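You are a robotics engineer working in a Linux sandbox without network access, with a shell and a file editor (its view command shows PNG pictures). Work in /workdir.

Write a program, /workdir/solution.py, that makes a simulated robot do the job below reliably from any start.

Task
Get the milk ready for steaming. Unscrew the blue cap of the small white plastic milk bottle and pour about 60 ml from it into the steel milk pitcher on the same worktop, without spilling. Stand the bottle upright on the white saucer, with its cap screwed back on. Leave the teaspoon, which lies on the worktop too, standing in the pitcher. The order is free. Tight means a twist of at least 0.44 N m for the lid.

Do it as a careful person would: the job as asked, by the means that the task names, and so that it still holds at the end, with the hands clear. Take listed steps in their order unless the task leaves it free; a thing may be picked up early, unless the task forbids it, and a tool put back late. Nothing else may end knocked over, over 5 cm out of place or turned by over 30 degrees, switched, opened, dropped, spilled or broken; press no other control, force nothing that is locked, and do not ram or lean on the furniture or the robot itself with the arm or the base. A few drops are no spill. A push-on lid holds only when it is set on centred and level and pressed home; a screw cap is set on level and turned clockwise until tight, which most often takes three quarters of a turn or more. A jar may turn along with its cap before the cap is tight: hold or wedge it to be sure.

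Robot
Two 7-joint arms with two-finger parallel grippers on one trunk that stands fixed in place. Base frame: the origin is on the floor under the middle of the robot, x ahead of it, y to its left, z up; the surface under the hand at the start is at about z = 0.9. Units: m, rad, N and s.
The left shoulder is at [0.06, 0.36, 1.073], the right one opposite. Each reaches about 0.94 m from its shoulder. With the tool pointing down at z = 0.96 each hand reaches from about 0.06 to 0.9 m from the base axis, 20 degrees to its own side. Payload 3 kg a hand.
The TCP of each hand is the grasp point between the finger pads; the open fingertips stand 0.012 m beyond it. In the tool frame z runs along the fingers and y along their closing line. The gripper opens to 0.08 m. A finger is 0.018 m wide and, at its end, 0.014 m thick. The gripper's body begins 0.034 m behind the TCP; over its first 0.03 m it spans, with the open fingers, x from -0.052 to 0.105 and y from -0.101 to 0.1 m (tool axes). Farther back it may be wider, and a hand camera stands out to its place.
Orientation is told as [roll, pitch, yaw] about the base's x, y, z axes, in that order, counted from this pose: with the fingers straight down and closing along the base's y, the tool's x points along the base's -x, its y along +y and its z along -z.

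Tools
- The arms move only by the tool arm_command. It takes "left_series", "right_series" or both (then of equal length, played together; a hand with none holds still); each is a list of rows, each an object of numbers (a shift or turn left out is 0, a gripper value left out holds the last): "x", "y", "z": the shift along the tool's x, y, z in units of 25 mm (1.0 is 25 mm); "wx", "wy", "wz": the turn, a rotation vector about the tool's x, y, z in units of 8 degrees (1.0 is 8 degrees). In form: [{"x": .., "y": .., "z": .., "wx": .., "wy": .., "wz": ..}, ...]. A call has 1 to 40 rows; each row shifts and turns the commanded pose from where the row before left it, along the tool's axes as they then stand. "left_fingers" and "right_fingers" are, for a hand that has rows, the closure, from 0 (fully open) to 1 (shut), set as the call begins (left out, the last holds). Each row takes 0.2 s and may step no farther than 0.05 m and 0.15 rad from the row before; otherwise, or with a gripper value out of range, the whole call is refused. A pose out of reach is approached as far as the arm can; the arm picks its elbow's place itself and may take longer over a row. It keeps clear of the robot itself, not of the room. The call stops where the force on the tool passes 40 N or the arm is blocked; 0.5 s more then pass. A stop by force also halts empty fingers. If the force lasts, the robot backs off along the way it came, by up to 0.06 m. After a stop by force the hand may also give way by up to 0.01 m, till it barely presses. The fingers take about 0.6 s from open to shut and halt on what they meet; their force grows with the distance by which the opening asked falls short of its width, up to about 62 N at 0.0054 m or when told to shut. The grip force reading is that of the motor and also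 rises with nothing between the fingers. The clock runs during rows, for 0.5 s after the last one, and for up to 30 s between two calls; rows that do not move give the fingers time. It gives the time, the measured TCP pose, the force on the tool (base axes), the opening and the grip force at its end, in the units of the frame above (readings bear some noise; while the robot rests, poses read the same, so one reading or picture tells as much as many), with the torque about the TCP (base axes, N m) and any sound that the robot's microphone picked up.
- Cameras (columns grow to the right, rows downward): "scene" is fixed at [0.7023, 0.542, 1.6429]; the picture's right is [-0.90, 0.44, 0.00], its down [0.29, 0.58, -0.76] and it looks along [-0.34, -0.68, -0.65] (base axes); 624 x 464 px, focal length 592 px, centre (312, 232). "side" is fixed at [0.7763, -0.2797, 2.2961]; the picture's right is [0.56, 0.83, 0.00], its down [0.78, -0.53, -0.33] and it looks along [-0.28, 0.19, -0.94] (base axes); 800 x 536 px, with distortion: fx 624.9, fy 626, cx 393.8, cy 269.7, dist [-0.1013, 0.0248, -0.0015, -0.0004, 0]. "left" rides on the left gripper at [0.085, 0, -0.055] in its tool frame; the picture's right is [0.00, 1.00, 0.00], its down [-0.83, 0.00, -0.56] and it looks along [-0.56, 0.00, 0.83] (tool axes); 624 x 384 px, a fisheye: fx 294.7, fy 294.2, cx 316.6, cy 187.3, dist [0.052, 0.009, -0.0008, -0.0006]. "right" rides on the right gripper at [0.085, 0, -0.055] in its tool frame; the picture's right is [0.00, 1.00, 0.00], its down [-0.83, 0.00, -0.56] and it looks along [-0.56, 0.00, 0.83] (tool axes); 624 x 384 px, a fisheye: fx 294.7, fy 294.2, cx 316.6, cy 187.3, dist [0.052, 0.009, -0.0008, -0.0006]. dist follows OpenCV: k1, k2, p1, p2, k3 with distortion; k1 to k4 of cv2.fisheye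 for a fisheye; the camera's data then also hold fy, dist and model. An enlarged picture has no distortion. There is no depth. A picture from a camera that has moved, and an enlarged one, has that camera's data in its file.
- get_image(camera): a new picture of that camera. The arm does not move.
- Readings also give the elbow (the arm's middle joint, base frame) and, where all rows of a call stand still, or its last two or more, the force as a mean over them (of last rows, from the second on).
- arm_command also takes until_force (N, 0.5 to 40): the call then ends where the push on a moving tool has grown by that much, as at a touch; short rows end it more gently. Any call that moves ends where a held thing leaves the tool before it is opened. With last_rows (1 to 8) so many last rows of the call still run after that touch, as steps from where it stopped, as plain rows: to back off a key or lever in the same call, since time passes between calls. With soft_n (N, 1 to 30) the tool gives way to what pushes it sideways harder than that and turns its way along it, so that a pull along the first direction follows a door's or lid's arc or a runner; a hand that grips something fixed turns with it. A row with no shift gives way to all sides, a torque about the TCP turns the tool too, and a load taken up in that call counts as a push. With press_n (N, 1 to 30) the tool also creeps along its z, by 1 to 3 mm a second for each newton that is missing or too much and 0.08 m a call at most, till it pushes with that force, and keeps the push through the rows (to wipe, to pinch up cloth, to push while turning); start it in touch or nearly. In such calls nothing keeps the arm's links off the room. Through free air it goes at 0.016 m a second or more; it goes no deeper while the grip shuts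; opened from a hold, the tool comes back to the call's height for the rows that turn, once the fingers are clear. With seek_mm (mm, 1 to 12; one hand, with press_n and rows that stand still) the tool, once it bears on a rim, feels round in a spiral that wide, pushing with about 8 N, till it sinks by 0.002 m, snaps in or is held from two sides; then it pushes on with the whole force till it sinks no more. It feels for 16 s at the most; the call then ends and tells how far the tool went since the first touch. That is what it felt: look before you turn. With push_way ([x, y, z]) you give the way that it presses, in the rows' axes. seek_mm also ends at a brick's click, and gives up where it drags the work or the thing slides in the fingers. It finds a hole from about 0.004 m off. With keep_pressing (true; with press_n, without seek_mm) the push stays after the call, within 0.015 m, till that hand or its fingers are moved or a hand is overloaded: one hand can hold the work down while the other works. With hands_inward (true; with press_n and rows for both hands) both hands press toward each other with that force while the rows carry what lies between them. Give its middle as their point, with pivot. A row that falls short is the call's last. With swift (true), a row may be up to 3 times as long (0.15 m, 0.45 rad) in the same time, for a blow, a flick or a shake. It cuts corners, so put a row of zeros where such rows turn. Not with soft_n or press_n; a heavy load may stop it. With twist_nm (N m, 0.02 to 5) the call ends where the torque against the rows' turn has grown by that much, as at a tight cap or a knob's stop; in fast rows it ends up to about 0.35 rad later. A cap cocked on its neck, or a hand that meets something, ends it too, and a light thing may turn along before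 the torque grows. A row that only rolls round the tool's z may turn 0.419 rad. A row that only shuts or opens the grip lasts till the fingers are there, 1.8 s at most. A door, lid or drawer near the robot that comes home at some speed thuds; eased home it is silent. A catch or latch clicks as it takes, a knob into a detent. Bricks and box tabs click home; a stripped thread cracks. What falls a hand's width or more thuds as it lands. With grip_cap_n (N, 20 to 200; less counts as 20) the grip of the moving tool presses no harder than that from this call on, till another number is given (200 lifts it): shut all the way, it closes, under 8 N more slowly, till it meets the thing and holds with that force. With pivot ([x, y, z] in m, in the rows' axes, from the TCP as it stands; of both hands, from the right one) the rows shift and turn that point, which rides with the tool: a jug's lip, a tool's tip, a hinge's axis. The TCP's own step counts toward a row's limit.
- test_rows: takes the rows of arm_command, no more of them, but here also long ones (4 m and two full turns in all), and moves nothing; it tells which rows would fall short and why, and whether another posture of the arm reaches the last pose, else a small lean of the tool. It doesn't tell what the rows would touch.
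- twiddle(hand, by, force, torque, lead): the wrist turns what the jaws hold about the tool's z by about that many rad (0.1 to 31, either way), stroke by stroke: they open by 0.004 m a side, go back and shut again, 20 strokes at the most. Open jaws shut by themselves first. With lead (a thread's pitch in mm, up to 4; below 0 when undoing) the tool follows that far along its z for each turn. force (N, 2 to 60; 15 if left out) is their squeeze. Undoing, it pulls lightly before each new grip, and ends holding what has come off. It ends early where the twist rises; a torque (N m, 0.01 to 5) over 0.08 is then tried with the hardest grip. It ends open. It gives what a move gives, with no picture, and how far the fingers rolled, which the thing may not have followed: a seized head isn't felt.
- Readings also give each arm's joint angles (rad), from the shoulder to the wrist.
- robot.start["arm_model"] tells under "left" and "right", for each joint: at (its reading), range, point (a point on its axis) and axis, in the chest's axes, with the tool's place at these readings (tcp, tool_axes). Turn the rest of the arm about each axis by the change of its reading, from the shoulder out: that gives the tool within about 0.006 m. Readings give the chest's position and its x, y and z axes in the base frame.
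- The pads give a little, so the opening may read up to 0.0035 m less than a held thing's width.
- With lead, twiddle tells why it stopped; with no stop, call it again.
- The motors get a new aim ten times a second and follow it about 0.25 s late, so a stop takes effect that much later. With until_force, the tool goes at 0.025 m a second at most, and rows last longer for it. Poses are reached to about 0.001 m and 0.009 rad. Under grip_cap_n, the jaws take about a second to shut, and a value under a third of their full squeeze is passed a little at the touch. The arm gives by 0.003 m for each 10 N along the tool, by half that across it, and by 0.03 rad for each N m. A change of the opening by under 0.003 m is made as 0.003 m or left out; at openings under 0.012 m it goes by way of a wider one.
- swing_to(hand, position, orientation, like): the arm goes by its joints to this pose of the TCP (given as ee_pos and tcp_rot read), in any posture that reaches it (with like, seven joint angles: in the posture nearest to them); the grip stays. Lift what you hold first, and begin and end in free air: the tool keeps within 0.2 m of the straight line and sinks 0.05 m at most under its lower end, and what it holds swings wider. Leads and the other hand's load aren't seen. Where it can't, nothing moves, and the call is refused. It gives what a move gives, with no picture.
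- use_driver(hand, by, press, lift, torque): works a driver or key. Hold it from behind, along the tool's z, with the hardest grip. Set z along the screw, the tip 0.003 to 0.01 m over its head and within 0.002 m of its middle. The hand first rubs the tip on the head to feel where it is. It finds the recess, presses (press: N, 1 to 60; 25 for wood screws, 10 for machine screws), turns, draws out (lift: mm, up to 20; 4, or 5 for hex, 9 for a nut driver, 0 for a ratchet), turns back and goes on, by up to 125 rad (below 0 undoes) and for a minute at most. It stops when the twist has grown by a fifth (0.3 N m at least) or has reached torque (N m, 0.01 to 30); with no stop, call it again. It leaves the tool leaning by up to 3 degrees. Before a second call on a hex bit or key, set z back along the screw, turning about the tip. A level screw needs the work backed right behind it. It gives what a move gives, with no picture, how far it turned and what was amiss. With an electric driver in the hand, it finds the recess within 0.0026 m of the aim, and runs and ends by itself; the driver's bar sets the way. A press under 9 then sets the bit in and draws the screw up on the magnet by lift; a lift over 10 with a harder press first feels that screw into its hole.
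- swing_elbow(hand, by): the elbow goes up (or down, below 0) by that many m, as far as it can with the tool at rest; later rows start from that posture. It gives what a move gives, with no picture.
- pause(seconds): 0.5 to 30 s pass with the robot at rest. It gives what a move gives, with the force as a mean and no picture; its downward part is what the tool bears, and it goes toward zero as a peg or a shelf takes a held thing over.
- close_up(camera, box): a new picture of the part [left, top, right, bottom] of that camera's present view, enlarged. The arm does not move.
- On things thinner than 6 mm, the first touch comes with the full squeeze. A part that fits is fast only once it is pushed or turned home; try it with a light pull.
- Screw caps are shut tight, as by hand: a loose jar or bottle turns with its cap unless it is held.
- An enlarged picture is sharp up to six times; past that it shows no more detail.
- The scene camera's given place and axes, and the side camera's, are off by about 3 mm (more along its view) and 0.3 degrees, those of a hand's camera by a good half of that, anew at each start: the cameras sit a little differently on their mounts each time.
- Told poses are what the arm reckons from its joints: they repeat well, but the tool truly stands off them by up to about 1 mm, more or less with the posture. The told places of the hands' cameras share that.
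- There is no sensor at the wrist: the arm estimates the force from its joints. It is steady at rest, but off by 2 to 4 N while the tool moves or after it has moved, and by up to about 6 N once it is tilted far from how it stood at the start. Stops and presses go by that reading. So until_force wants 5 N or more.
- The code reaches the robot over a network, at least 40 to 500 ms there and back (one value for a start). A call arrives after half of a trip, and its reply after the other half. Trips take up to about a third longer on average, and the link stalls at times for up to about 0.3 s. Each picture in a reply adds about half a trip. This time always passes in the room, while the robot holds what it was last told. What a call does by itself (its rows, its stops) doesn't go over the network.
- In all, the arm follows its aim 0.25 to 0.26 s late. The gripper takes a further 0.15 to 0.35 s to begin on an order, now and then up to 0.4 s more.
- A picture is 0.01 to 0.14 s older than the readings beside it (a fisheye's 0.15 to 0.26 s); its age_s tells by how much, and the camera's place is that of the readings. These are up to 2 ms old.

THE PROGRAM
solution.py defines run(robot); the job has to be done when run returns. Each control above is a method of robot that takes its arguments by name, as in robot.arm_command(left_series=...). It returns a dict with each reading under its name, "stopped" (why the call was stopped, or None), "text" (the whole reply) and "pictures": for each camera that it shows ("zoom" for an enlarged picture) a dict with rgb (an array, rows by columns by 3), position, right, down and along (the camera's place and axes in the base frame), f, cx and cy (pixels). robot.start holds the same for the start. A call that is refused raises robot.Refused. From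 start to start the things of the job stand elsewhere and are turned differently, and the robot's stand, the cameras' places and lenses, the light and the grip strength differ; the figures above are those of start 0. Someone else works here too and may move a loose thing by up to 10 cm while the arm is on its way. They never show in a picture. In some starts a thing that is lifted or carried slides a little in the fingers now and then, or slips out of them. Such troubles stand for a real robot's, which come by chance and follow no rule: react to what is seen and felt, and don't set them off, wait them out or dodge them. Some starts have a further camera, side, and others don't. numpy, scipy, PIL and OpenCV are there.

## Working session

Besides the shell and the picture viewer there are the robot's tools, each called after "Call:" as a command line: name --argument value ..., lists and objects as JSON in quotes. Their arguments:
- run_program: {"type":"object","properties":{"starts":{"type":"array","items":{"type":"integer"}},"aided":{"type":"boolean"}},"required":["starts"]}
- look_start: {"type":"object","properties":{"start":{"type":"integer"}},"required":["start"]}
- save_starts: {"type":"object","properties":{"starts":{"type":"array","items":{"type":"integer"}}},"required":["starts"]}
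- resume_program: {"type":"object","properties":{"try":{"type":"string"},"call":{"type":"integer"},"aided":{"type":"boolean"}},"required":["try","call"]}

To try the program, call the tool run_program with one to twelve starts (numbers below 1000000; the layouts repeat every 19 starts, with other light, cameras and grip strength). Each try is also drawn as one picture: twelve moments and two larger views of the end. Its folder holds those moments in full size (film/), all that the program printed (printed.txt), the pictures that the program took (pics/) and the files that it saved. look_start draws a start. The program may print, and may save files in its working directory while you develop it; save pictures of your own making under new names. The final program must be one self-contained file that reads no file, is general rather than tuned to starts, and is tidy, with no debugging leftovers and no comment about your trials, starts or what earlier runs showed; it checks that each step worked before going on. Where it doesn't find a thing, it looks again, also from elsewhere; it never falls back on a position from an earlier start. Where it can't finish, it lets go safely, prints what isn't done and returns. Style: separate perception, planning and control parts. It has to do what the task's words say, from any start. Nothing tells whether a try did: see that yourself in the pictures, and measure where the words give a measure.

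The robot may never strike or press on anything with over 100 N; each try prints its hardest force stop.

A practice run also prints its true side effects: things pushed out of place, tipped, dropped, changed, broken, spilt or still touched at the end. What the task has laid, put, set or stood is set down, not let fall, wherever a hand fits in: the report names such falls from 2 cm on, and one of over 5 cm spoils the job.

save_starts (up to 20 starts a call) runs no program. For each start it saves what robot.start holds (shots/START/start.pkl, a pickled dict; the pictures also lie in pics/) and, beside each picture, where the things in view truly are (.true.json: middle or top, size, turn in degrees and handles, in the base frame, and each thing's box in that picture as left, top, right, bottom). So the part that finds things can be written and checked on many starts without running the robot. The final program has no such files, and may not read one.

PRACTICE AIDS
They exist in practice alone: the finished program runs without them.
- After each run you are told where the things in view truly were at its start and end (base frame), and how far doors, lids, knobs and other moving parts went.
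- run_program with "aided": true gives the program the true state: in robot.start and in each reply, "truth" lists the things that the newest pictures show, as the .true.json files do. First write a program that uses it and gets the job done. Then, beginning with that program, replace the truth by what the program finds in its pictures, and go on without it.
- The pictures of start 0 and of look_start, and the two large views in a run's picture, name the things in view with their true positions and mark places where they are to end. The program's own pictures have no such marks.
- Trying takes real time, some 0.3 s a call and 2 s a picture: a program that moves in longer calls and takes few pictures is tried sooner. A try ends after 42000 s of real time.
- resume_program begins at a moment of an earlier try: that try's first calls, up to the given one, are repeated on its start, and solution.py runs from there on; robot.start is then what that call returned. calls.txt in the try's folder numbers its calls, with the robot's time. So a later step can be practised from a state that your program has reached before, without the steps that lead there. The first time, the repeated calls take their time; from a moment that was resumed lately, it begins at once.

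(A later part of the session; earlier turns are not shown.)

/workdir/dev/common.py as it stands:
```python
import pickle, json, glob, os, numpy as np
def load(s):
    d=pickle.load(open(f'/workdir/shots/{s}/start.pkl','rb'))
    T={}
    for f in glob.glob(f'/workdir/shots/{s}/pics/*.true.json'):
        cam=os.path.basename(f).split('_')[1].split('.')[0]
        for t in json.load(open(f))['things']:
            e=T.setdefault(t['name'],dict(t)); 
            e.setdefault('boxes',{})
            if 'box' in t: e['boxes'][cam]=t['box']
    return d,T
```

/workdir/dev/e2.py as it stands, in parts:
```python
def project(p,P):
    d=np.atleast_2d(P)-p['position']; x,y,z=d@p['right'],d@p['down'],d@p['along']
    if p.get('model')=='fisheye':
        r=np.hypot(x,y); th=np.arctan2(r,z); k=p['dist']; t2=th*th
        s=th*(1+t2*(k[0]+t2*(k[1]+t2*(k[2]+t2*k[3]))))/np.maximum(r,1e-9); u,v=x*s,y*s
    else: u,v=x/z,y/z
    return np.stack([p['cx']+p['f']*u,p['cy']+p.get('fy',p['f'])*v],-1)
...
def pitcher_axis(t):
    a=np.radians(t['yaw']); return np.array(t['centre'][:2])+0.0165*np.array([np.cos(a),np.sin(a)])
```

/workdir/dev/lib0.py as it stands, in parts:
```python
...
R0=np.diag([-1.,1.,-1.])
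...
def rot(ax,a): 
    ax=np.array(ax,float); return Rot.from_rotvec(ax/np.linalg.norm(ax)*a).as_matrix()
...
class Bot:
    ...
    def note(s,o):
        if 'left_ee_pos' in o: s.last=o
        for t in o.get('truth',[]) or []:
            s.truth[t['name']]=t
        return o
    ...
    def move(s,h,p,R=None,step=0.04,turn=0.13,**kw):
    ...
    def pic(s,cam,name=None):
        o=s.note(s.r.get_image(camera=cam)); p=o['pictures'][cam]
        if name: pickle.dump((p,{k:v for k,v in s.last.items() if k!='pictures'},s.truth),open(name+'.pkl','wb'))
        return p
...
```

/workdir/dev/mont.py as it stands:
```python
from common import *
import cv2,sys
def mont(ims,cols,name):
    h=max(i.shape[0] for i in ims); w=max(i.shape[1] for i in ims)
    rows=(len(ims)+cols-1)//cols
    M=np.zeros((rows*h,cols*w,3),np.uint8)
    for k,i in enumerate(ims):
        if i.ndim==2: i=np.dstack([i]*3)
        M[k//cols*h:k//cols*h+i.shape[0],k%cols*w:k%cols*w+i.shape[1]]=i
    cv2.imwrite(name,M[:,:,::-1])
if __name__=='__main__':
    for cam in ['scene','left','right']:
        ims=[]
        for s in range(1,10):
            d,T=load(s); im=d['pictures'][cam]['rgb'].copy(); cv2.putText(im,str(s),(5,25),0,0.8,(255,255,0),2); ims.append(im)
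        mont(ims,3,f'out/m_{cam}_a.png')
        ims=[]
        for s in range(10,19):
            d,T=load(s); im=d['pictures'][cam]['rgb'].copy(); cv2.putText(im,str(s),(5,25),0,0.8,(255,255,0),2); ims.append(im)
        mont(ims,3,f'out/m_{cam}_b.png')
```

View /workdir/dev/out/a.png

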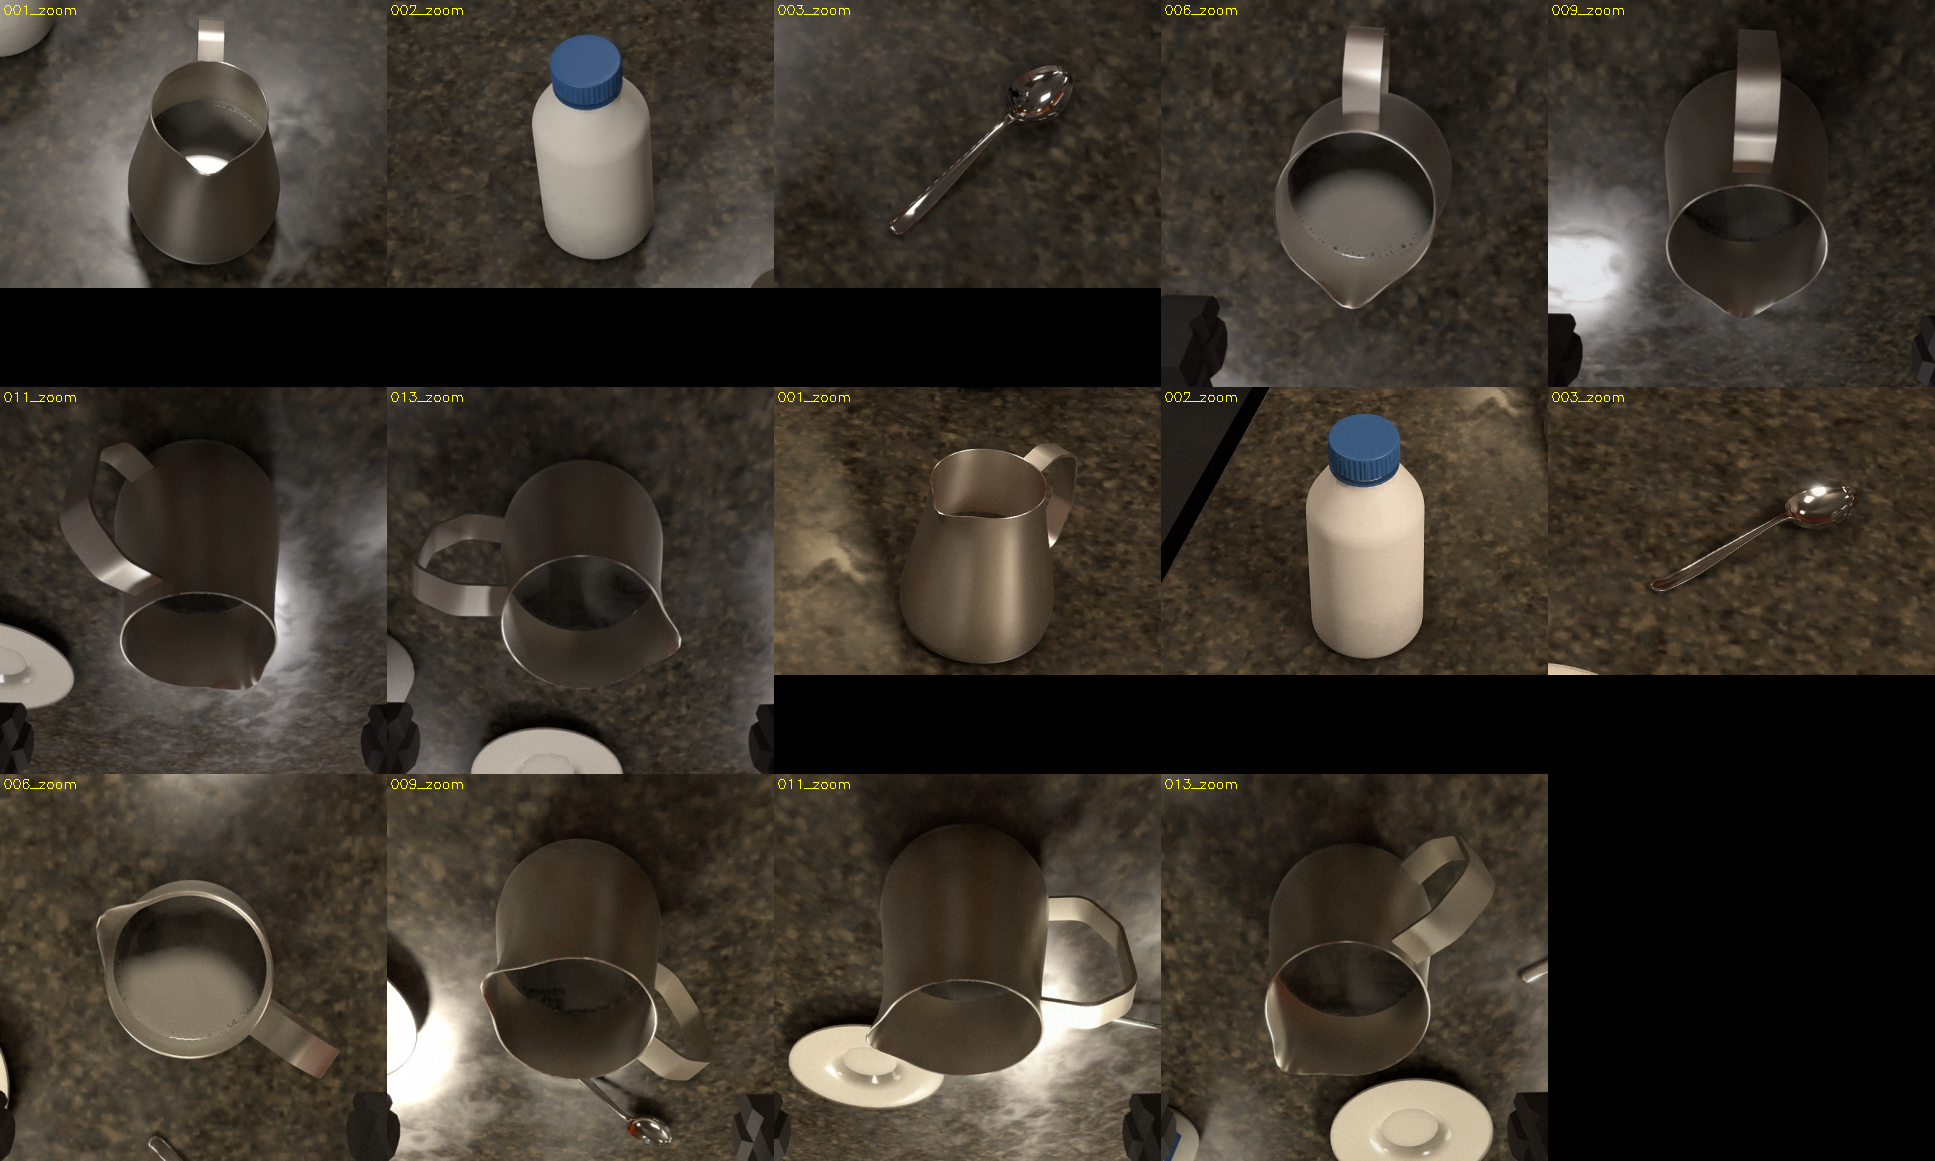

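```bash
cd /workdir/dev; cat > geo.py <<'E'
import numpy as np, pickle, cv2
from scipy.spatial.transform import Rotation as Rot
exec(open('/workdir/dev/lib0.py').read()); exec(open('/workdir/dev/e2.py').read())
from mont import mont
def L(f): return pickle.load(open(f,'rb'))
def rectify(p,c,z,half,res):
    g=np.arange(-half,half,res)+res/2
    xx,yy=np.meshgrid(c[0]+g,c[1]-g)
    P=np.stack([xx,yy,np.full_like(xx,z)],-1).reshape(-1,3)
    uv=project(p,P).reshape(len(g),len(g),2).astype(np.float32)
    return cv2.remap(p['rgb'],uv[...,0],uv[...,1],cv2.INTER_LINEAR)
def circ(c,r,z,n=180):
    a=np.linspace(0,2*np.pi,n); return np.stack([c[0]+r*np.cos(a),c[1]+r*np.sin(a),np.full(n,z)],1)
def draw(im,p,P,col=(255,0,0),sc=1):
    uv=(project(p,P)+0.5)*sc-0.5
    cv2.polylines(im,[np.round(uv*16).astype(np.int32)],False,col,1,cv2.LINE_AA,4)
def samp(g,p,P):
    uv=project(p,P.reshape(-1,3)).astype(np.float32).reshape(P.shape[:-1]+(2,))
    if uv.ndim==2: uv=uv[None]
    return cv2.remap(g,uv[...,0],uv[...,1],cv2.INTER_LINEAR)
E
cat > f1.py <<'E'
from geo import *
from scipy.optimize import minimize
ims=[]
for s in (12,13):
    V=[L(f'../runs/003_start{s}/p{i}.pkl') for i in range(4)]
    t=V[0][2]['milk pitcher']; c0=pitcher_axis(t); yaw=np.radians(t['yaw'])
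    G=[]
    for p,_,_ in V:
        g=np.log(p['rgb'].astype(np.float32).mean(2)+5); G.append(cv2.GaussianBlur(g,(0,0),1.5)-cv2.GaussianBlur(g,(0,0),4))
    a=yaw+np.radians(np.linspace(55,305,200))
    def sc(x):
        P=np.stack([x[0]+x[2]*np.cos(a),x[1]+x[2]*np.sin(a),np.full(200,x[3])],1)
        return -np.mean([np.clip(samp(g,v[0],P),-.1,.15).mean() for g,v in zip(G,V)])
    best=min((minimize(lambda y:sc(y*1e-3),np.r_[c0+dc,r,z]*1e3,method='Nelder-Mead',options=dict(initial_simplex=np.r_[c0+dc,r,z]*1e3+np.vstack([np.zeros(4),np.eye(4)]))) for dc in([0,0],[.001,.001],[-.001,-.001]) for r in(0.028,0.03,0.032) for z in (0.988,0.992,0.995,0.998)),key=lambda r:r.fun)
    x=best.x*1e-3; print(s,best.fun,x,c0,(x[:2]-t['centre'][:2])@[np.cos(yaw),np.sin(yaw)])
    for p,_,_ in V:
        im=np.clip(p['rgb']*1.8,0,255).astype(np.uint8); draw(im,p,circ(x,x[2],x[3]))
        for r,z in[(0.0415,0.918),(0.034,0.955)]: draw(im,p,circ(x,r,z),(0,255,0))
        ims.append(im)
mont(ims[1:4]+ims[5:8],3,'out/a.png')
E
python3 f1.py
```

```text
12 -0.0708535760641098 [ 0.64011828 -0.02515806  0.03101851  0.99621594] [ 0.63847739 -0.02686354] 0.01804938752267413
13 -0.07122113555669785 [0.51703512 0.09811527 0.03084053 0.99749338] [0.51701346 0.10016194] 0.01820468305195565
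```

View /workdir/dev/out/a.png

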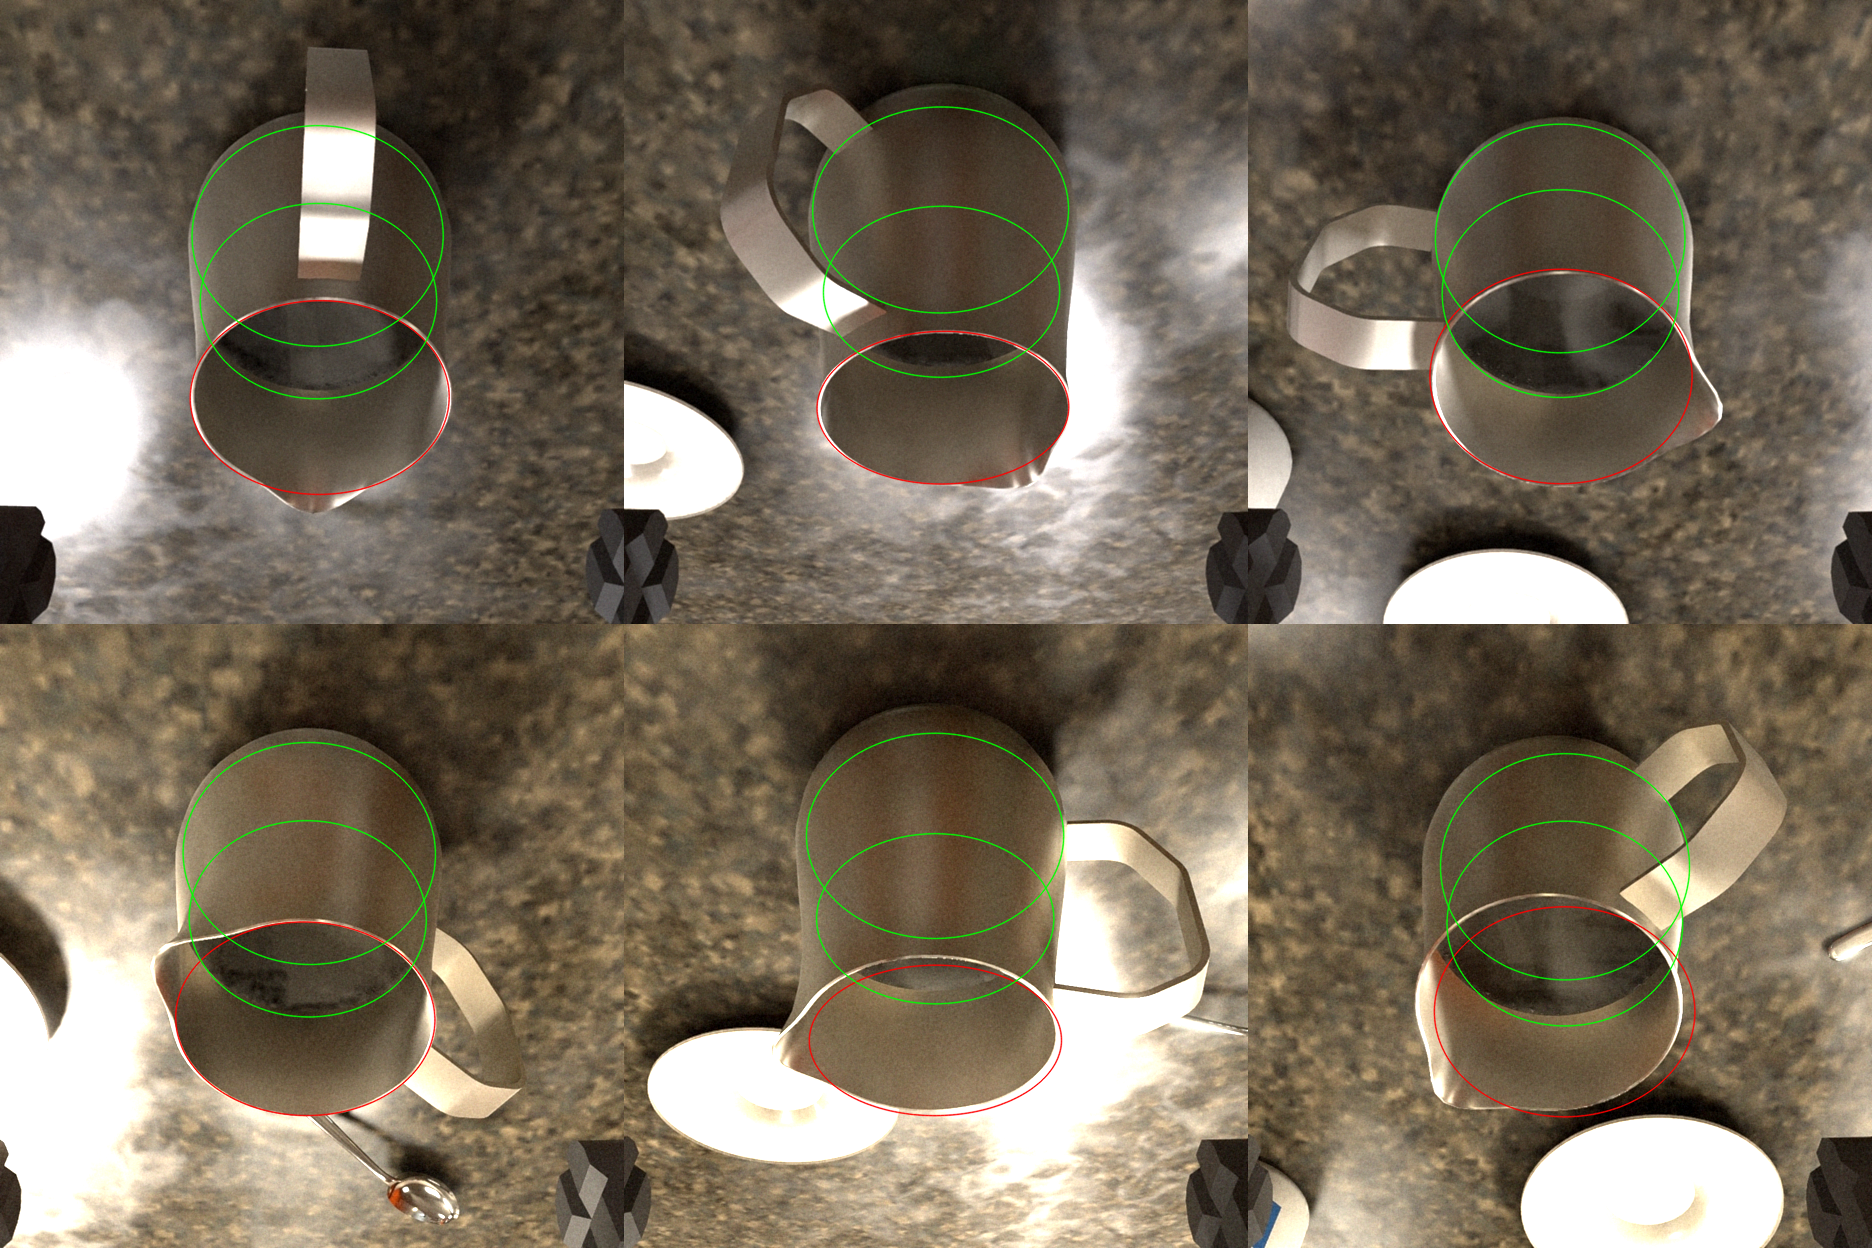

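```bash
cd /workdir/dev; cat > kin0.py <<'E'
class Chain:
    def __init__(s,start,h):
        m=start['arm_model'][h]; C=np.array(start['chest axes']).T; o=np.array(start['chest position'])
        s.at=np.array(m['at']); s.lo,s.hi=np.array(m['range']).T
        s.pt=np.array(m['point'])@C.T+o; s.ax=np.array(m['axis'])@C.T; s.ax/=np.linalg.norm(s.ax,axis=1)[:,None]
        s.tcp=C@m['tcp']+o; s.R=Rot.from_matrix(C@np.array(m['tool_axes']).T).as_matrix()
    def fk(s,q):
        Rs=Rot.from_rotvec(s.ax*(q-s.at)[:,None]).as_matrix()
        R=np.eye(3); t=np.zeros(3); P=np.empty((7,3)); A=np.empty((7,3))
        for i in range(7):
            P[i]=R@s.pt[i]+t; A[i]=R@s.ax[i]
            R=R@Rs[i]; t=P[i]-R@s.pt[i]
        return R@s.tcp+t,R@s.R,P,A
    def ik(s,p,R,q,it=60,rest=None):
        q=np.array(q,float)
        for k in range(it):
            tp,tR,P,A=s.fk(q)
            e=np.r_[p-tp,0.3*Rot.from_matrix(R@tR.T).as_rotvec()]
            if np.linalg.norm(e)<2e-4 and (rest is None or k>25): return q,True
            J=np.vstack([np.cross(A,tp-P).T,0.3*A.T])
            Ji=J.T@np.linalg.inv(J@J.T+1e-4*np.eye(6))
            dq=Ji@e
            if rest is not None and k<25: dq+=0.3*(np.eye(7)-Ji@J)@(rest-q)
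            dq*=min(1,0.3/np.abs(dq).max())
            q=np.clip(q+dq,s.lo+0.03,s.hi-0.03)
        return q,False
def tool(heading,down,roll=0):
    """tool z along heading, 'down' rad below horizontal, camera on lower/back side"""
    return rot(Z,heading)@rot(Y,down-np.pi/2)@R0@rot(Z,roll)
E
cat > k1.py <<'E'
from geo import *
from common import *
exec(open('kin0.py').read())
np.set_printoptions(precision=2,suppress=True,linewidth=200)
d,T=load(0); ch={h:Chain(d,h) for h in('left','right')}
print(ch['left'].fk(np.array([0.435, 0.768, 0.148, 1.061, -0.106, 1.321, 0.569]))[0]*1000)
c=ch['right']
for P in([0.5,-0.05,1.13],[0.55,-0.05,1.13],[0.5,0.0,1.13],[0.6,-0.05,1.13]):
  for hd in(10,30,45,60):
    q,ok=c.ik(np.array(P),tool(np.radians(hd),0),c.at,rest=c.at)
    _,_,J,A=c.fk(q); print(P,hd,ok,q,'elbow',J[3],'wrist',J[5])
print('pour')
for P in([0.331,-0.015],[0.3,0.1],[0.65,0.19],[0.55,-0.07],[0.39,0.17]):
  for hd in(20,45,60,80):
    q=c.at; out=[]
    for th in (20,45,70,95):
        R=tool(np.radians(hd),np.radians(th)); p=np.r_[P,1.03]-R@[-0.085,0,0.022]
        q,ok=c.ik(p,R,q,rest=c.at); out.append((ok,float(round(min((q-c.lo).min(),(c.hi-q).min()),2))))
        if th==20: q20=q; J=c.fk(q)[2]
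    print(P,hd,out,q20,J[3],J[5])
E
python3 k1.py
```

```text
[ 716.41  -18.94 1020.22]
[0.5, -0.05, 1.13] 10 False [-0.88 -1.22  1.52  2.71  0.2  -0.55  1.08] elbow [-0.06 -0.08  1.19] wrist [ 0.31 -0.16  1.09]
[0.5, -0.05, 1.13] 30 False [ 0.33 -0.    0.38  2.84  0.2  -0.55 -0.06] elbow [ 0.12 -0.31  1.39] wrist [ 0.27 -0.18  1.05]
[0.5, -0.05, 1.13] 45 False [ 0.35  0.01  0.07  2.82 -0.38 -0.55  0.12] elbow [ 0.14 -0.33  1.39] wrist [ 0.32 -0.24  1.05]
[0.5, -0.05, 1.13] 60 False [ 2.11 -1.21 -1.52  2.72 -0.2  -0.55 -1.08] elbow [ 0.28 -0.57  1.19] wrist [ 0.33 -0.19  1.09]
[0.55, -0.05, 1.13] 10 False [-1.07 -1.21  1.55  2.59  0.15 -0.55  1.11] elbow [-0.01 -0.06  1.19] wrist [ 0.36 -0.16  1.09]
[0.55, -0.05, 1.13] 30 False [ 0.39  0.1   0.22  2.69  0.09 -0.55 -0.05] elbow [ 0.16 -0.3   1.38] wrist [ 0.32 -0.18  1.05]
[0.55, -0.05, 1.13] 45 False [ 2.26 -1.02 -1.58  2.64 -0.07 -0.55 -0.98] elbow [ 0.29 -0.52  1.24] wrist [ 0.34 -0.16  1.08]
[0.55, -0.05, 1.13] 60 False [ 2.16 -1.2  -1.6   2.56 -0.34 -0.55 -0.95] elbow [ 0.29 -0.56  1.19] wrist [ 0.38 -0.19  1.08]
[0.5, 0.0, 1.13] 10 False [-0.87 -1.19  1.6   2.59  0.42 -0.55  0.9 ] elbow [-0.07 -0.08  1.19] wrist [ 0.31 -0.1   1.08]
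[0.5, 0.0, 1.13] 30 False [ 0.61  0.09  0.25  2.71  0.35 -0.55 -0.14] elbow [ 0.14 -0.28  1.38] wrist [ 0.27 -0.12  1.05]
[0.5, 0.0, 1.13] 45 False [ 0.28  0.08  0.31  2.73 -0.21 -0.55  0.04] elbow [ 0.15 -0.31  1.38] wrist [ 0.32 -0.19  1.05]
[0.5, 0.0, 1.13] 60 False [ 2.3  -1.19 -1.54  2.63 -0.12 -0.55 -1.12] elbow [ 0.32 -0.52  1.19] wrist [ 0.32 -0.14  1.09]
[0.6, -0.05, 1.13] 10 False [-1.24 -1.19  1.6   2.45  0.12 -0.55  1.11] elbow [ 0.04 -0.05  1.19] wrist [ 0.41 -0.16  1.09]
[0.6, -0.05, 1.13] 30 False [ 0.32  0.21  0.21  2.53  0.   -0.55 -0.05] elbow [ 0.19 -0.3   1.36] wrist [ 0.38 -0.17  1.04]
[0.6, -0.05, 1.13] 45 False [ 2.31 -1.13 -1.61  2.47 -0.08 -0.55 -1.08] elbow [ 0.31 -0.52  1.21] wrist [ 0.39 -0.15  1.09]
[0.6, -0.05, 1.13] 60 True [ 2.21 -1.23 -1.65  2.4  -0.45 -0.48 -0.88] elbow [ 0.3  -0.55  1.17] wrist [ 0.44 -0.2   1.07]
pour
[0.331, -0.015] 20 [(False, 0.03), (False, 0.03), (True, 0.16), (True, 0.47)] [-0.17 -1.09  1.89  3.01  0.58 -0.41  1.09] [-0.21 -0.23  1.2 ] [ 0.11 -0.16  0.99]
[0.331, -0.015] 45 [(False, 0.03), (False, 0.03), (True, 0.06), (True, 0.43)] [ 0.96  0.16  0.23  3.01  0.36 -0.55  0.05] [ 0.12 -0.24  1.37] [ 0.13 -0.17  0.99]
[0.331, -0.015] 60 [(False, 0.03), (False, 0.03), (True, 0.06), (True, 0.43)] [ 2.4  -1.01 -1.82  3.01 -0.05 -0.55 -1.09] [ 0.32 -0.49  1.22] [ 0.19 -0.19  1.  ]
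[0.331, -0.015] 80 [(False, 0.03), (False, 0.03), (True, 0.13), (True, 0.45)] [ 2.04 -1.05 -1.88  3.01 -0.5  -0.55 -1.1 ] [ 0.26 -0.58  1.21] [ 0.24 -0.26  0.99]
[0.3, 0.1] 20 [(True, 0.3), (True, 0.29), (True, 0.44), (True, 0.72)] [-0.15 -1.27  1.85  2.73  0.58 -0.08  1.1 ] [-0.23 -0.23  1.15] [ 0.08 -0.06  0.99]
[0.3, 0.1] 45 [(False, 0.03), (True, 0.1), (True, 0.31), (True, 0.67)] [ 1.88  0.31 -0.38  2.92  0.68 -0.55  0.14] [ 0.04 -0.19  1.35] [ 0.08 -0.13  0.97]
[0.3, 0.1] 60 [(False, 0.03), (True, 0.07), (True, 0.28), (True, 0.66)] [ 0.9   0.22  0.26  3.01  0.12 -0.55 -0.04] [ 0.13 -0.23  1.36] [ 0.14 -0.17  0.98]
[0.3, 0.1] 80 [(False, 0.03), (True, 0.12), (True, 0.32), (True, 0.67)] [ 2.6  -1.13 -1.8   2.93 -0.04 -0.55 -1.23] [ 0.35 -0.44  1.19] [ 0.17 -0.15  1.01]
[0.65, 0.19] 20 [(True, 0.21), (True, 0.4), (True, 0.63), (True, 0.57)] [-1.42 -1.18  2.03  1.89  0.17 -0.37  0.98] [ 0.09 -0.05  1.16] [0.43 0.03 0.98]
[0.65, 0.19] 45 [(False, 0.03), (True, 0.47), (True, 1.22), (True, 0.99)] [ 0.58  0.76  0.19  1.9  -0.02 -0.55 -0.13] [ 0.28 -0.19  1.25] [0.45 0.   0.95]
[0.65, 0.19] 60 [(True, 0.45), (True, 0.57), (True, 1.25), (True, 0.96)] [ 0.96  0.59 -0.28  1.74  2.42  0.55 -2.45] [ 0.22 -0.17  1.29] [0.49 0.03 1.09]
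[0.65, 0.19] 80 [(True, 1.08), (True, 0.87), (True, 1.18), (True, 0.86)] [ 0.4   0.65  0.27  1.67  1.76  0.66 -2.31] [ 0.29 -0.24  1.28] [ 0.55 -0.02  1.08]
[0.55, -0.07] 20 [(False, 0.03), (True, 0.14), (False, 0.03), (False, 0.03)] [ 1.07  0.34 -0.32  2.82  0.38 -0.55  0.1 ] [ 0.17 -0.22  1.34] [ 0.26 -0.19  0.96]
[0.55, -0.07] 45 [(False, 0.03), (True, 0.25), (True, 0.45), (True, 0.82)] [ 2.23 -1.05 -1.85  2.79 -0.03 -0.55 -1.09] [ 0.3  -0.54  1.21] [ 0.3  -0.21  1.  ]
[0.55, -0.07] 60 [(True, 0.07), (True, 0.33), (True, 0.52), (True, 0.84)] [ 2.06 -1.12 -1.87  2.7  -0.32 -0.5  -1.09] [ 0.27 -0.58  1.19] [ 0.35 -0.25  0.99]
[0.55, -0.07] 80 [(True, 0.63), (True, 0.61), (True, 0.67), (True, 0.89)] [ 0.09  0.16  0.12  2.41  1.68  1.06 -2.53] [ 0.19 -0.34  1.37] [ 0.46 -0.28  1.1 ]
[0.39, 0.17] 20 [(True, 0.38), (True, 0.59), (True, 0.76), (True, 1.05)] [-0.57 -1.24  1.88  2.45  0.52 -0.19  1.  ] [-0.16 -0.13  1.15] [0.17 0.01 0.98]
[0.39, 0.17] 45 [(False, 0.03), (True, 0.13), (False, 0.03), (False, 0.03)] [ 1.67  0.48 -0.47  2.6   0.4  -0.55  0.16] [ 0.08 -0.15  1.32] [ 0.19 -0.05  0.95]
[0.39, 0.17] 60 [(False, 0.03), (True, 0.23), (True, 0.6), (True, 1.01)] [ 0.64  0.42  0.36  2.66 -0.02 -0.55 -0.15] [ 0.2  -0.22  1.33] [ 0.22 -0.09  0.96]
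[0.39, 0.17] 80 [(False, 0.03), (True, 0.27), (True, 0.65), (True, 1.03)] [ 2.75 -1.12 -1.87  2.56 -0.09 -0.55 -1.15] [ 0.36 -0.4   1.19] [ 0.27 -0.07  1.  ]
```

```bash
cd /workdir/dev; cat > k2.py <<'E'
from geo import *
from common import *
exec(open('kin0.py').read())
np.set_printoptions(precision=2,suppress=True,linewidth=200)
d,T=load(0); ch={h:Chain(d,h) for h in('left','right')}
c=ch['right']; seed=np.array([0.2,0.2,0.1,2.2,1.7,1.1,-2.4]); rest=np.array([0.3,0.2,0,2.0,1.5,1.2,-2])
for P in([0.5,0.0,1.13],[0.55,0.0,1.13],[0.6,0.0,1.13]):
  for hd in(60,75,90,105):
    q,ok=c.ik(np.array(P),tool(np.radians(hd),0),seed,rest=rest)
    _,_,J,A=c.fk(q); print(P,hd,ok,q,'elbow',J[3],'wrist',J[5])
print('pour')
for P in([0.331,-0.015],[0.3,0.1],[0.65,0.19],[0.55,-0.07],[0.39,0.17]):
  for hd,g in((90,0),(110,0),(130,0),(135,45),(180,90),(45,-45),(0,-90),(160,45)):
    q=seed; out=[]
    for th in (20,45,70,95):
        R=tool(np.radians(hd),np.radians(th))@rot(X,np.radians(g)); p=np.r_[P,1.03]-R@[-0.093,0,0.005]
        q,ok=c.ik(p,R,q,rest=rest); out.append(float(round(min((q-c.lo).min(),(c.hi-q).min()),2)) if ok else -1)
        if th==45: q20=q; J=c.fk(q)[2]
    print(P,hd,g,out,q20,J[3],J[5])
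E
python3 k2.py
```

```text
[0.5, 0.0, 1.13] 60 True [ 0.39 -0.2   0.19  2.49  2.5   0.85 -2.64] elbow [ 0.07 -0.34  1.4 ] wrist [ 0.36 -0.16  1.21]
[0.5, 0.0, 1.13] 75 True [ 0.39 -0.14  0.09  2.46  2.13  1.06 -2.46] elbow [ 0.09 -0.34  1.4 ] wrist [ 0.39 -0.19  1.2 ]
[0.5, 0.0, 1.13] 90 True [ 0.35 -0.04  0.04  2.36  1.84  1.29 -2.35] elbow [ 0.12 -0.33  1.39] wrist [ 0.44 -0.21  1.19]
[0.5, 0.0, 1.13] 105 True [ 0.3   0.09  0.03  2.2   1.61  1.52 -2.29] elbow [ 0.16 -0.33  1.38] wrist [ 0.49 -0.22  1.19]
[0.55, 0.0, 1.13] 60 True [ 0.4  -0.08  0.13  2.36  2.42  0.86 -2.61] elbow [ 0.11 -0.33  1.39] wrist [ 0.41 -0.16  1.21]
[0.55, 0.0, 1.13] 75 True [ 0.36 -0.02  0.07  2.31  2.07  1.07 -2.43] elbow [ 0.13 -0.33  1.39] wrist [ 0.44 -0.19  1.2 ]
[0.55, 0.0, 1.13] 90 True [ 0.31  0.08  0.03  2.21  1.8   1.31 -2.32] elbow [ 0.16 -0.32  1.38] wrist [ 0.49 -0.21  1.19]
[0.55, 0.0, 1.13] 105 True [ 0.26  0.22  0.03  2.04  1.58  1.54 -2.25] elbow [ 0.2  -0.32  1.36] wrist [ 0.54 -0.22  1.19]
[0.6, 0.0, 1.13] 60 True [ 0.4   0.04  0.08  2.22  2.35  0.86 -2.57] elbow [ 0.15 -0.32  1.38] wrist [ 0.46 -0.16  1.2 ]
[0.6, 0.0, 1.13] 75 True [ 0.34  0.11  0.05  2.16  2.02  1.08 -2.39] elbow [ 0.17 -0.32  1.38] wrist [ 0.49 -0.18  1.19]
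[0.6, 0.0, 1.13] 90 True [ 0.28  0.21  0.03  2.04  1.77  1.32 -2.28] elbow [ 0.2  -0.32  1.36] wrist [ 0.53 -0.21  1.19]
[0.6, 0.0, 1.13] 105 True [ 0.23  0.35  0.04  1.86  1.56  1.56 -2.2 ] elbow [ 0.24 -0.31  1.34] wrist [ 0.59 -0.22  1.18]
pour
[0.331, -0.015] 90 0 [0.18, 0.16, 0.22, 0.44] [ 0.41 -0.42  0.27  2.88  1.47  0.69 -2.11] [-0.   -0.36  1.39] [ 0.26 -0.2   1.15]
[0.331, -0.015] 110 0 [0.37, 0.33, 0.36, 0.48] [ 0.36 -0.25  0.16  2.71  1.14  0.93 -2.24] [ 0.06 -0.35  1.4 ] [ 0.33 -0.2   1.15]
[0.331, -0.015] 130 0 [0.6, 0.55, 0.52, 0.54] [ 0.38 -0.07  0.1   2.49  0.88  1.13 -2.36] [ 0.11 -0.33  1.39] [ 0.39 -0.19  1.16]
[0.331, -0.015] 135 45 [0.24, 0.24, 0.26, 0.28] [ 0.38 -0.26  0.21  2.79  1.9   0.77 -3.07] [ 0.05 -0.34  1.4 ] [ 0.3  -0.2   1.13]
[0.331, -0.015] 180 90 [0.31, 0.06, -1, -1] [ 0.36  0.12  0.05  2.65  1.95  1.42 -3.59] [ 0.17 -0.31  1.38] [ 0.37 -0.23  1.05]
[0.331, -0.015] 45 -45 [0.15, 0.1, 0.17, 0.38] [ 0.45 -0.41  0.17  2.94  1.63  0.96 -1.8 ] [ 0.01 -0.37  1.39] [ 0.25 -0.22  1.13]
[0.331, -0.015] 0 -90 [0.15, 0.05, -1, -1] [ 0.5  -0.12  0.13  2.99  2.18  1.42 -2.12] [ 0.09 -0.33  1.4 ] [ 0.24 -0.23  1.05]
[0.331, -0.015] 160 45 [0.49, 0.46, 0.41, 0.29] [ 0.38 -0.05  0.09  2.58  1.4   1.04 -3.04] [ 0.12 -0.33  1.39] [ 0.38 -0.2   1.13]
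[0.3, 0.1] 90 0 [0.36, 0.36, 0.38, 0.64] [ 0.61 -0.21  0.42  2.68  1.72  0.45 -2.09] [ 0.05 -0.33  1.4 ] [ 0.22 -0.08  1.14]
[0.3, 0.1] 110 0 [0.49, 0.46, 0.49, 0.68] [ 0.54 -0.12  0.3   2.58  1.32  0.73 -2.14] [ 0.08 -0.32  1.4 ] [ 0.29 -0.1   1.15]
[0.3, 0.1] 130 0 [0.7, 0.65, 0.66, 0.75] [ 0.53  0.04  0.21  2.38  1.01  0.98 -2.22] [ 0.13 -0.3   1.39] [ 0.36 -0.08  1.15]
[0.3, 0.1] 135 45 [0.4, 0.44, 0.41, 0.25] [ 0.54 -0.09  0.37  2.59  2.23  0.57 -3.16] [ 0.09 -0.31  1.39] [ 0.27 -0.08  1.13]
[0.3, 0.1] 180 90 [0.37, -1, -1, -1] [ 0.57  0.2   0.16  2.53  2.24  1.28 -3.62] [ 0.17 -0.27  1.37] [ 0.34 -0.11  1.05]
[0.3, 0.1] 45 -45 [0.33, 0.3, 0.32, 0.5] [ 0.64 -0.21  0.35  2.74  1.97  0.75 -1.84] [ 0.05 -0.33  1.4 ] [ 0.22 -0.1   1.13]
[0.3, 0.1] 0 -90 [0.33, 0.25, 0.21, 0.2] [ 0.64  0.03  0.36  2.78  2.54  1.29 -2.18] [ 0.11 -0.29  1.39] [ 0.22 -0.11  1.05]
[0.3, 0.1] 160 45 [0.6, 0.59, 0.54, 0.4] [ 0.54  0.05  0.23  2.45  1.61  0.85 -3.  ] [ 0.13 -0.29  1.38] [ 0.34 -0.08  1.13]
[0.65, 0.19] 90 0 [0.99, 1.11, 1.11, 0.89] [ 0.67  0.62 -0.1   1.58  1.11  0.77 -1.73] [ 0.26 -0.21  1.28] [ 0.56 -0.02  1.12]
[0.65, 0.19] 110 0 [0.78, 0.9, 0.92, 0.56] [ 0.6   0.82 -0.13  1.21  0.97  1.17 -1.83] [ 0.3  -0.21  1.23] [ 0.64 -0.03  1.13]
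[0.65, 0.19] 130 0 [-1, -1, -1, -1] [ 0.36  1.32  0.53  0.4   0.24  1.59 -1.72] [ 0.35 -0.21  1.08] [ 0.7  -0.03  1.12]
[0.65, 0.19] 135 45 [0.91, 1.0, 1.0, 0.81] [ 0.58  0.73  0.01  1.46  1.47  0.68 -2.54] [ 0.29 -0.21  1.25] [ 0.59 -0.01  1.1 ]
[0.65, 0.19] 180 90 [0.77, 0.62, 0.28, -1] [ 0.46  1.03  0.11  1.14  1.81  1.1  -3.03] [ 0.34 -0.21  1.17] [ 0.65 -0.02  1.02]
[0.65, 0.19] 45 -45 [1.0, 1.13, 1.15, 0.98] [ 0.57  0.6   0.02  1.66  1.36  0.93 -1.46] [ 0.27 -0.22  1.29] [ 0.56 -0.03  1.11]
[0.65, 0.19] 0 -90 [0.92, 0.89, 0.87, 0.88] [ 0.44  0.7   0.22  1.72  1.97  1.08 -1.76] [ 0.29 -0.23  1.26] [ 0.54 -0.02  1.04]
[0.65, 0.19] 160 45 [0.57, 0.68, 0.83, 0.86] [ 0.52  1.05 -0.04  0.91  1.18  1.2  -2.43] [ 0.33 -0.21  1.16] [ 0.68 -0.02  1.09]
[0.55, -0.07] 90 0 [0.75, 0.72, 0.74, 0.89] [ 0.3   0.1  -0.05  2.32  1.12  0.87 -2.14] [ 0.17 -0.33  1.38] [ 0.48 -0.25  1.15]
[0.55, -0.07] 110 0 [1.02, 0.97, 0.94, 0.97] [ 0.3   0.26 -0.11  2.07  0.9   1.16 -2.25] [ 0.22 -0.32  1.36] [ 0.55 -0.26  1.15]
[0.55, -0.07] 130 0 [1.1, 1.26, 1.16, 1.07] [ 0.31  0.44 -0.12  1.78  0.73  1.43 -2.37] [ 0.26 -0.31  1.32] [ 0.61 -0.24  1.16]
[0.55, -0.07] 135 45 [0.82, 0.72, 0.6, 0.45] [ 0.28  0.22 -0.06  2.23  1.5   0.94 -2.93] [ 0.2  -0.32  1.36] [ 0.51 -0.26  1.12]
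[0.55, -0.07] 180 90 [0.67, 0.32, -1, -1] [ 0.16  0.51 -0.01  2.03  1.7   1.49 -3.33] [ 0.28 -0.32  1.31] [ 0.57 -0.28  1.04]
[0.55, -0.07] 45 -45 [0.71, 0.67, 0.75, 0.98] [ 0.27  0.11 -0.06  2.36  1.26  1.15 -1.78] [ 0.17 -0.33  1.38] [ 0.47 -0.28  1.13]
[0.55, -0.07] 0 -90 [0.7, 0.58, 0.5, 0.46] [ 0.2   0.25 -0.    2.45  1.75  1.49 -1.93] [ 0.22 -0.33  1.36] [ 0.45 -0.28  1.04]
[0.55, -0.07] 160 45 [0.94, 0.74, 0.53, 0.26] [ 0.23  0.42 -0.04  1.92  1.14  1.28 -2.91] [ 0.26 -0.32  1.33] [ 0.59 -0.26  1.12]
[0.39, 0.17] 90 0 [0.72, 0.69, 0.69, 0.99] [ 0.66  0.09  0.28  2.35  1.5   0.41 -1.99] [ 0.13 -0.28  1.38] [ 0.31 -0.02  1.14]
[0.39, 0.17] 110 0 [0.85, 0.81, 0.85, 1.06] [ 0.62  0.18  0.18  2.22  1.16  0.73 -2.03] [ 0.16 -0.27  1.37] [ 0.38 -0.03  1.14]
[0.39, 0.17] 130 0 [1.09, 1.05, 1.06, 1.15] [ 0.62  0.33  0.11  1.99  0.91  1.04 -2.12] [ 0.2  -0.25  1.35] [ 0.45 -0.02  1.15]
[0.39, 0.17] 135 45 [0.67, 0.59, 0.54, 0.17] [ 0.7   0.2   0.17  2.24  2.07  0.5  -3.06] [ 0.16 -0.26  1.37] [ 0.36 -0.01  1.13]
[0.39, 0.17] 180 90 [0.48, 0.13, -1, -1] [ 0.6   0.43  0.13  2.15  2.19  1.18 -3.51] [ 0.22 -0.23  1.33] [ 0.42 -0.04  1.04]
[0.39, 0.17] 45 -45 [0.67, 0.64, 0.66, 0.85] [ 0.62  0.09  0.3   2.4   1.81  0.69 -1.78] [ 0.13 -0.28  1.38] [ 0.31 -0.04  1.13]
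[0.39, 0.17] 0 -90 [0.52, 0.45, 0.4, 0.39] [ 0.58  0.26  0.34  2.44  2.41  1.16 -2.13] [ 0.18 -0.25  1.36] [ 0.3  -0.04  1.05]
[0.39, 0.17] 160 45 [0.9, 0.79, 0.69, 0.67] [ 0.58  0.33  0.18  2.08  1.48  0.83 -2.86] [ 0.2  -0.25  1.35] [ 0.43 -0.02  1.12]
```

```bash
cd /workdir; cat > dev/e3b.py <<'E'
import sys
LOG=open('log.txt','w')
_print=print
def print(*a):
    _print(*a,file=LOG,flush=True)
np.set_printoptions(precision=4,suppress=True,linewidth=200)
def st(b,tag=''):
    o=b.last
    print(tag,'t',o['clock'],'stopped',o['stopped'],{k:v for k,v in o.items() if k not in('text','pictures','truth','clock','stopped','arm_model') and not any(w in k for w in('chest','joint','elbow'))})
def tr(b,names=('milk bottle','lid')):
    for n in names:
        t=b.truth.get(n); print('  truth',n,t and {k:v for k,v in t.items() if k not in('name',)})
def still(b,h,n=3,**kw):
    o=b.note(b.r.arm_command(**{h+'_series':[{'x':0}]*n},**kw)); return o
E
cat > dev/e3r.py <<'E'
def run(robot):
    b=Bot(robot)
    cap=np.array(b.truth['lid']['centre'])
    cr=Chain(robot.start,'right')
    S=np.array([0.55,0.0,1.13]); Rr=tool(np.radians(90),0)
    pre=S-Rr[:,2]*0.09
    b.move('right',[0.42,-0.42,1.33],R0)
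    b.move('left',cap+[0,0,0.1],R0); b.pic('left','above')
    b.move('left',cap+[0,0,0.003],R0,step=0.02); b.pic('left','at')
    still(b,'left',8,left_fingers=1,grip_cap_n=40); st(b,'grip')
    b.move('left',cap+[0,0,0.02],R0,step=0.01); st(b,'lift'); b.pic('left','lift'); tr(b)
    top=S+[0,0.005,0.151-0.06]
    b.move('left',[cap[0],cap[1],top[2]],R0,step=0.03)
    b.move('left',top,R0,step=0.03); st(b,'station')
    q,ok=cr.ik(pre,Rr,[0.2,0.2,0.1,2.2,1.7,1.1,-2.4],rest=np.array([0.3,0.2,0,2.0,1.5,1.2,-2])); print('plan',q,ok)
    b.move('right',pre+[0,-0.05,0.05],Rr)
    b.move('right',pre,Rr); b.pic('right','pre'); b.pic('scene'); tr(b)
    b.move('right',S,Rr,step=0.015); st(b,'in'); b.pic('right','in')
    still(b,'right',8,right_fingers=1,grip_cap_n=35); st(b,'grip right'); b.pic('right','held'); tr(b)
    o=b.note(robot.twiddle(hand='left',by=-9.0,force=40,torque=2.0,lead=-3)); print(o['text']); b.pic('left','tw'); b.pic('side'); tr(b)
E
cat dev/lib0.py dev/e2.py dev/kin0.py dev/e3b.py dev/e3r.py > solution.py
```

```text
(no output)
```

Call:
run_program --starts '[0]' --aided true

```text
start 0: the program ran to its end; ended at 60 s after 21 calls; force stops 0; side effects: milk is still touched; milk/cap is still touched; picture: runs/004_start0/film.png
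truly, at the start (base frame, m): milk bottle middle [0.46, -0.156, 0.976], turned -157.0 degrees; milk pitcher middle [0.346, -0.008, 0.948], turned -156.0 degrees; saucer middle [0.659, -0.163, 0.909], turned 23.0 degrees; teaspoon middle [0.736, -0.018, 0.907], turned -20.0 degrees; lid middle [0.46, -0.156, 1.048], turned -157.0 degrees; chocolate syrup lid middle [0.288, -0.534, 1.104], turned to 163.0 degrees (shut 0.0, open 165.0); stemmed glass middle [0.355, -0.465, 0.981], turned 90.0 degrees; steam wand middle [0.471, 0.325, 1.104], turned to 42.0 degrees (shut 0.0, open 65.0); power button middle [0.495, 0.405, 1.164], slid to -0.0 (shut 0.0, open 0.002); shot glass middle [0.511, -0.509, 0.934], turned 20.0 degrees; espresso button middle [0.521, 0.417, 1.164], slid to -0.0 (shut 0.0, open 0.002); syrup cap middle [0.353, -0.669, 1.202], turned 130.0 degrees; long coffee button middle [0.546, 0.429, 1.164], slid to -0.0 (shut 0.0, open 0.002); steam dial middle [0.537, 0.415, 1.123], turned to 0.0 degrees (shut 0.0, open -60.0); chocolate syrup bottle middle [0.307, -0.573, 1.003], turned 116.0 degrees; rinse button middle [0.571, 0.441, 1.164], slid to -0.0 (shut 0.0, open 0.002)
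truly, at the end (base frame, m): milk bottle middle [0.55, 0.006, 1.145], turned -160.0 degrees; milk pitcher middle [0.346, -0.008, 0.948], turned -156.0 degrees; saucer middle [0.659, -0.163, 0.909], turned 23.0 degrees; teaspoon middle [0.736, -0.018, 0.907], turned -20.0 degrees; lid middle [0.55, 0.005, 1.226], turned -99.0 degrees; steam wand middle [0.471, 0.325, 1.104], turned to 42.0 degrees (shut 0.0, open 65.0); power button middle [0.495, 0.405, 1.164], slid to -0.0 (shut 0.0, open 0.002); steam dial middle [0.537, 0.415, 1.123], turned to 0.0 degrees (shut 0.0, open -60.0); espresso button middle [0.521, 0.417, 1.164], slid to -0.0 (shut 0.0, open 0.002); drip grid middle [0.556, 0.373, 0.932], turned 25.0 degrees; long coffee button middle [0.546, 0.429, 1.164], slid to -0.0 (shut 0.0, open 0.002); rinse button middle [0.571, 0.441, 1.164], slid to -0.0 (shut 0.0, open 0.002)
truly, parts that move: chocolate syrup lid turns from 0 (shut) to 165 (open) degrees: 163 at the start, 163 to 163 on the way, 163 at the end; steam wand turns from 0 (shut) to 65 (open) degrees: 42 at the start, 42 to 42 on the way, 42 at the end; power button slides from 0 (shut) to 2 (open) mm: -0 at the start, -0 to -0 on the way, -0 at the end; espresso button slides from 0 (shut) to 2 (open) mm: -0 at the start, -0 to -0 on the way, -0 at the end; long coffee button slides from 0 (shut) to 2 (open) mm: -0 at the start, -0 to -0 on the way, -0 at the end; steam dial turns from 0 (shut) to -60 (open) degrees: 0 at the start, 0 to 0 on the way, 0 at the end; rinse button slides from 0 (shut) to 2 (open) mm: -0 at the start, -0 to -0 on the way, -0 at the end
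```

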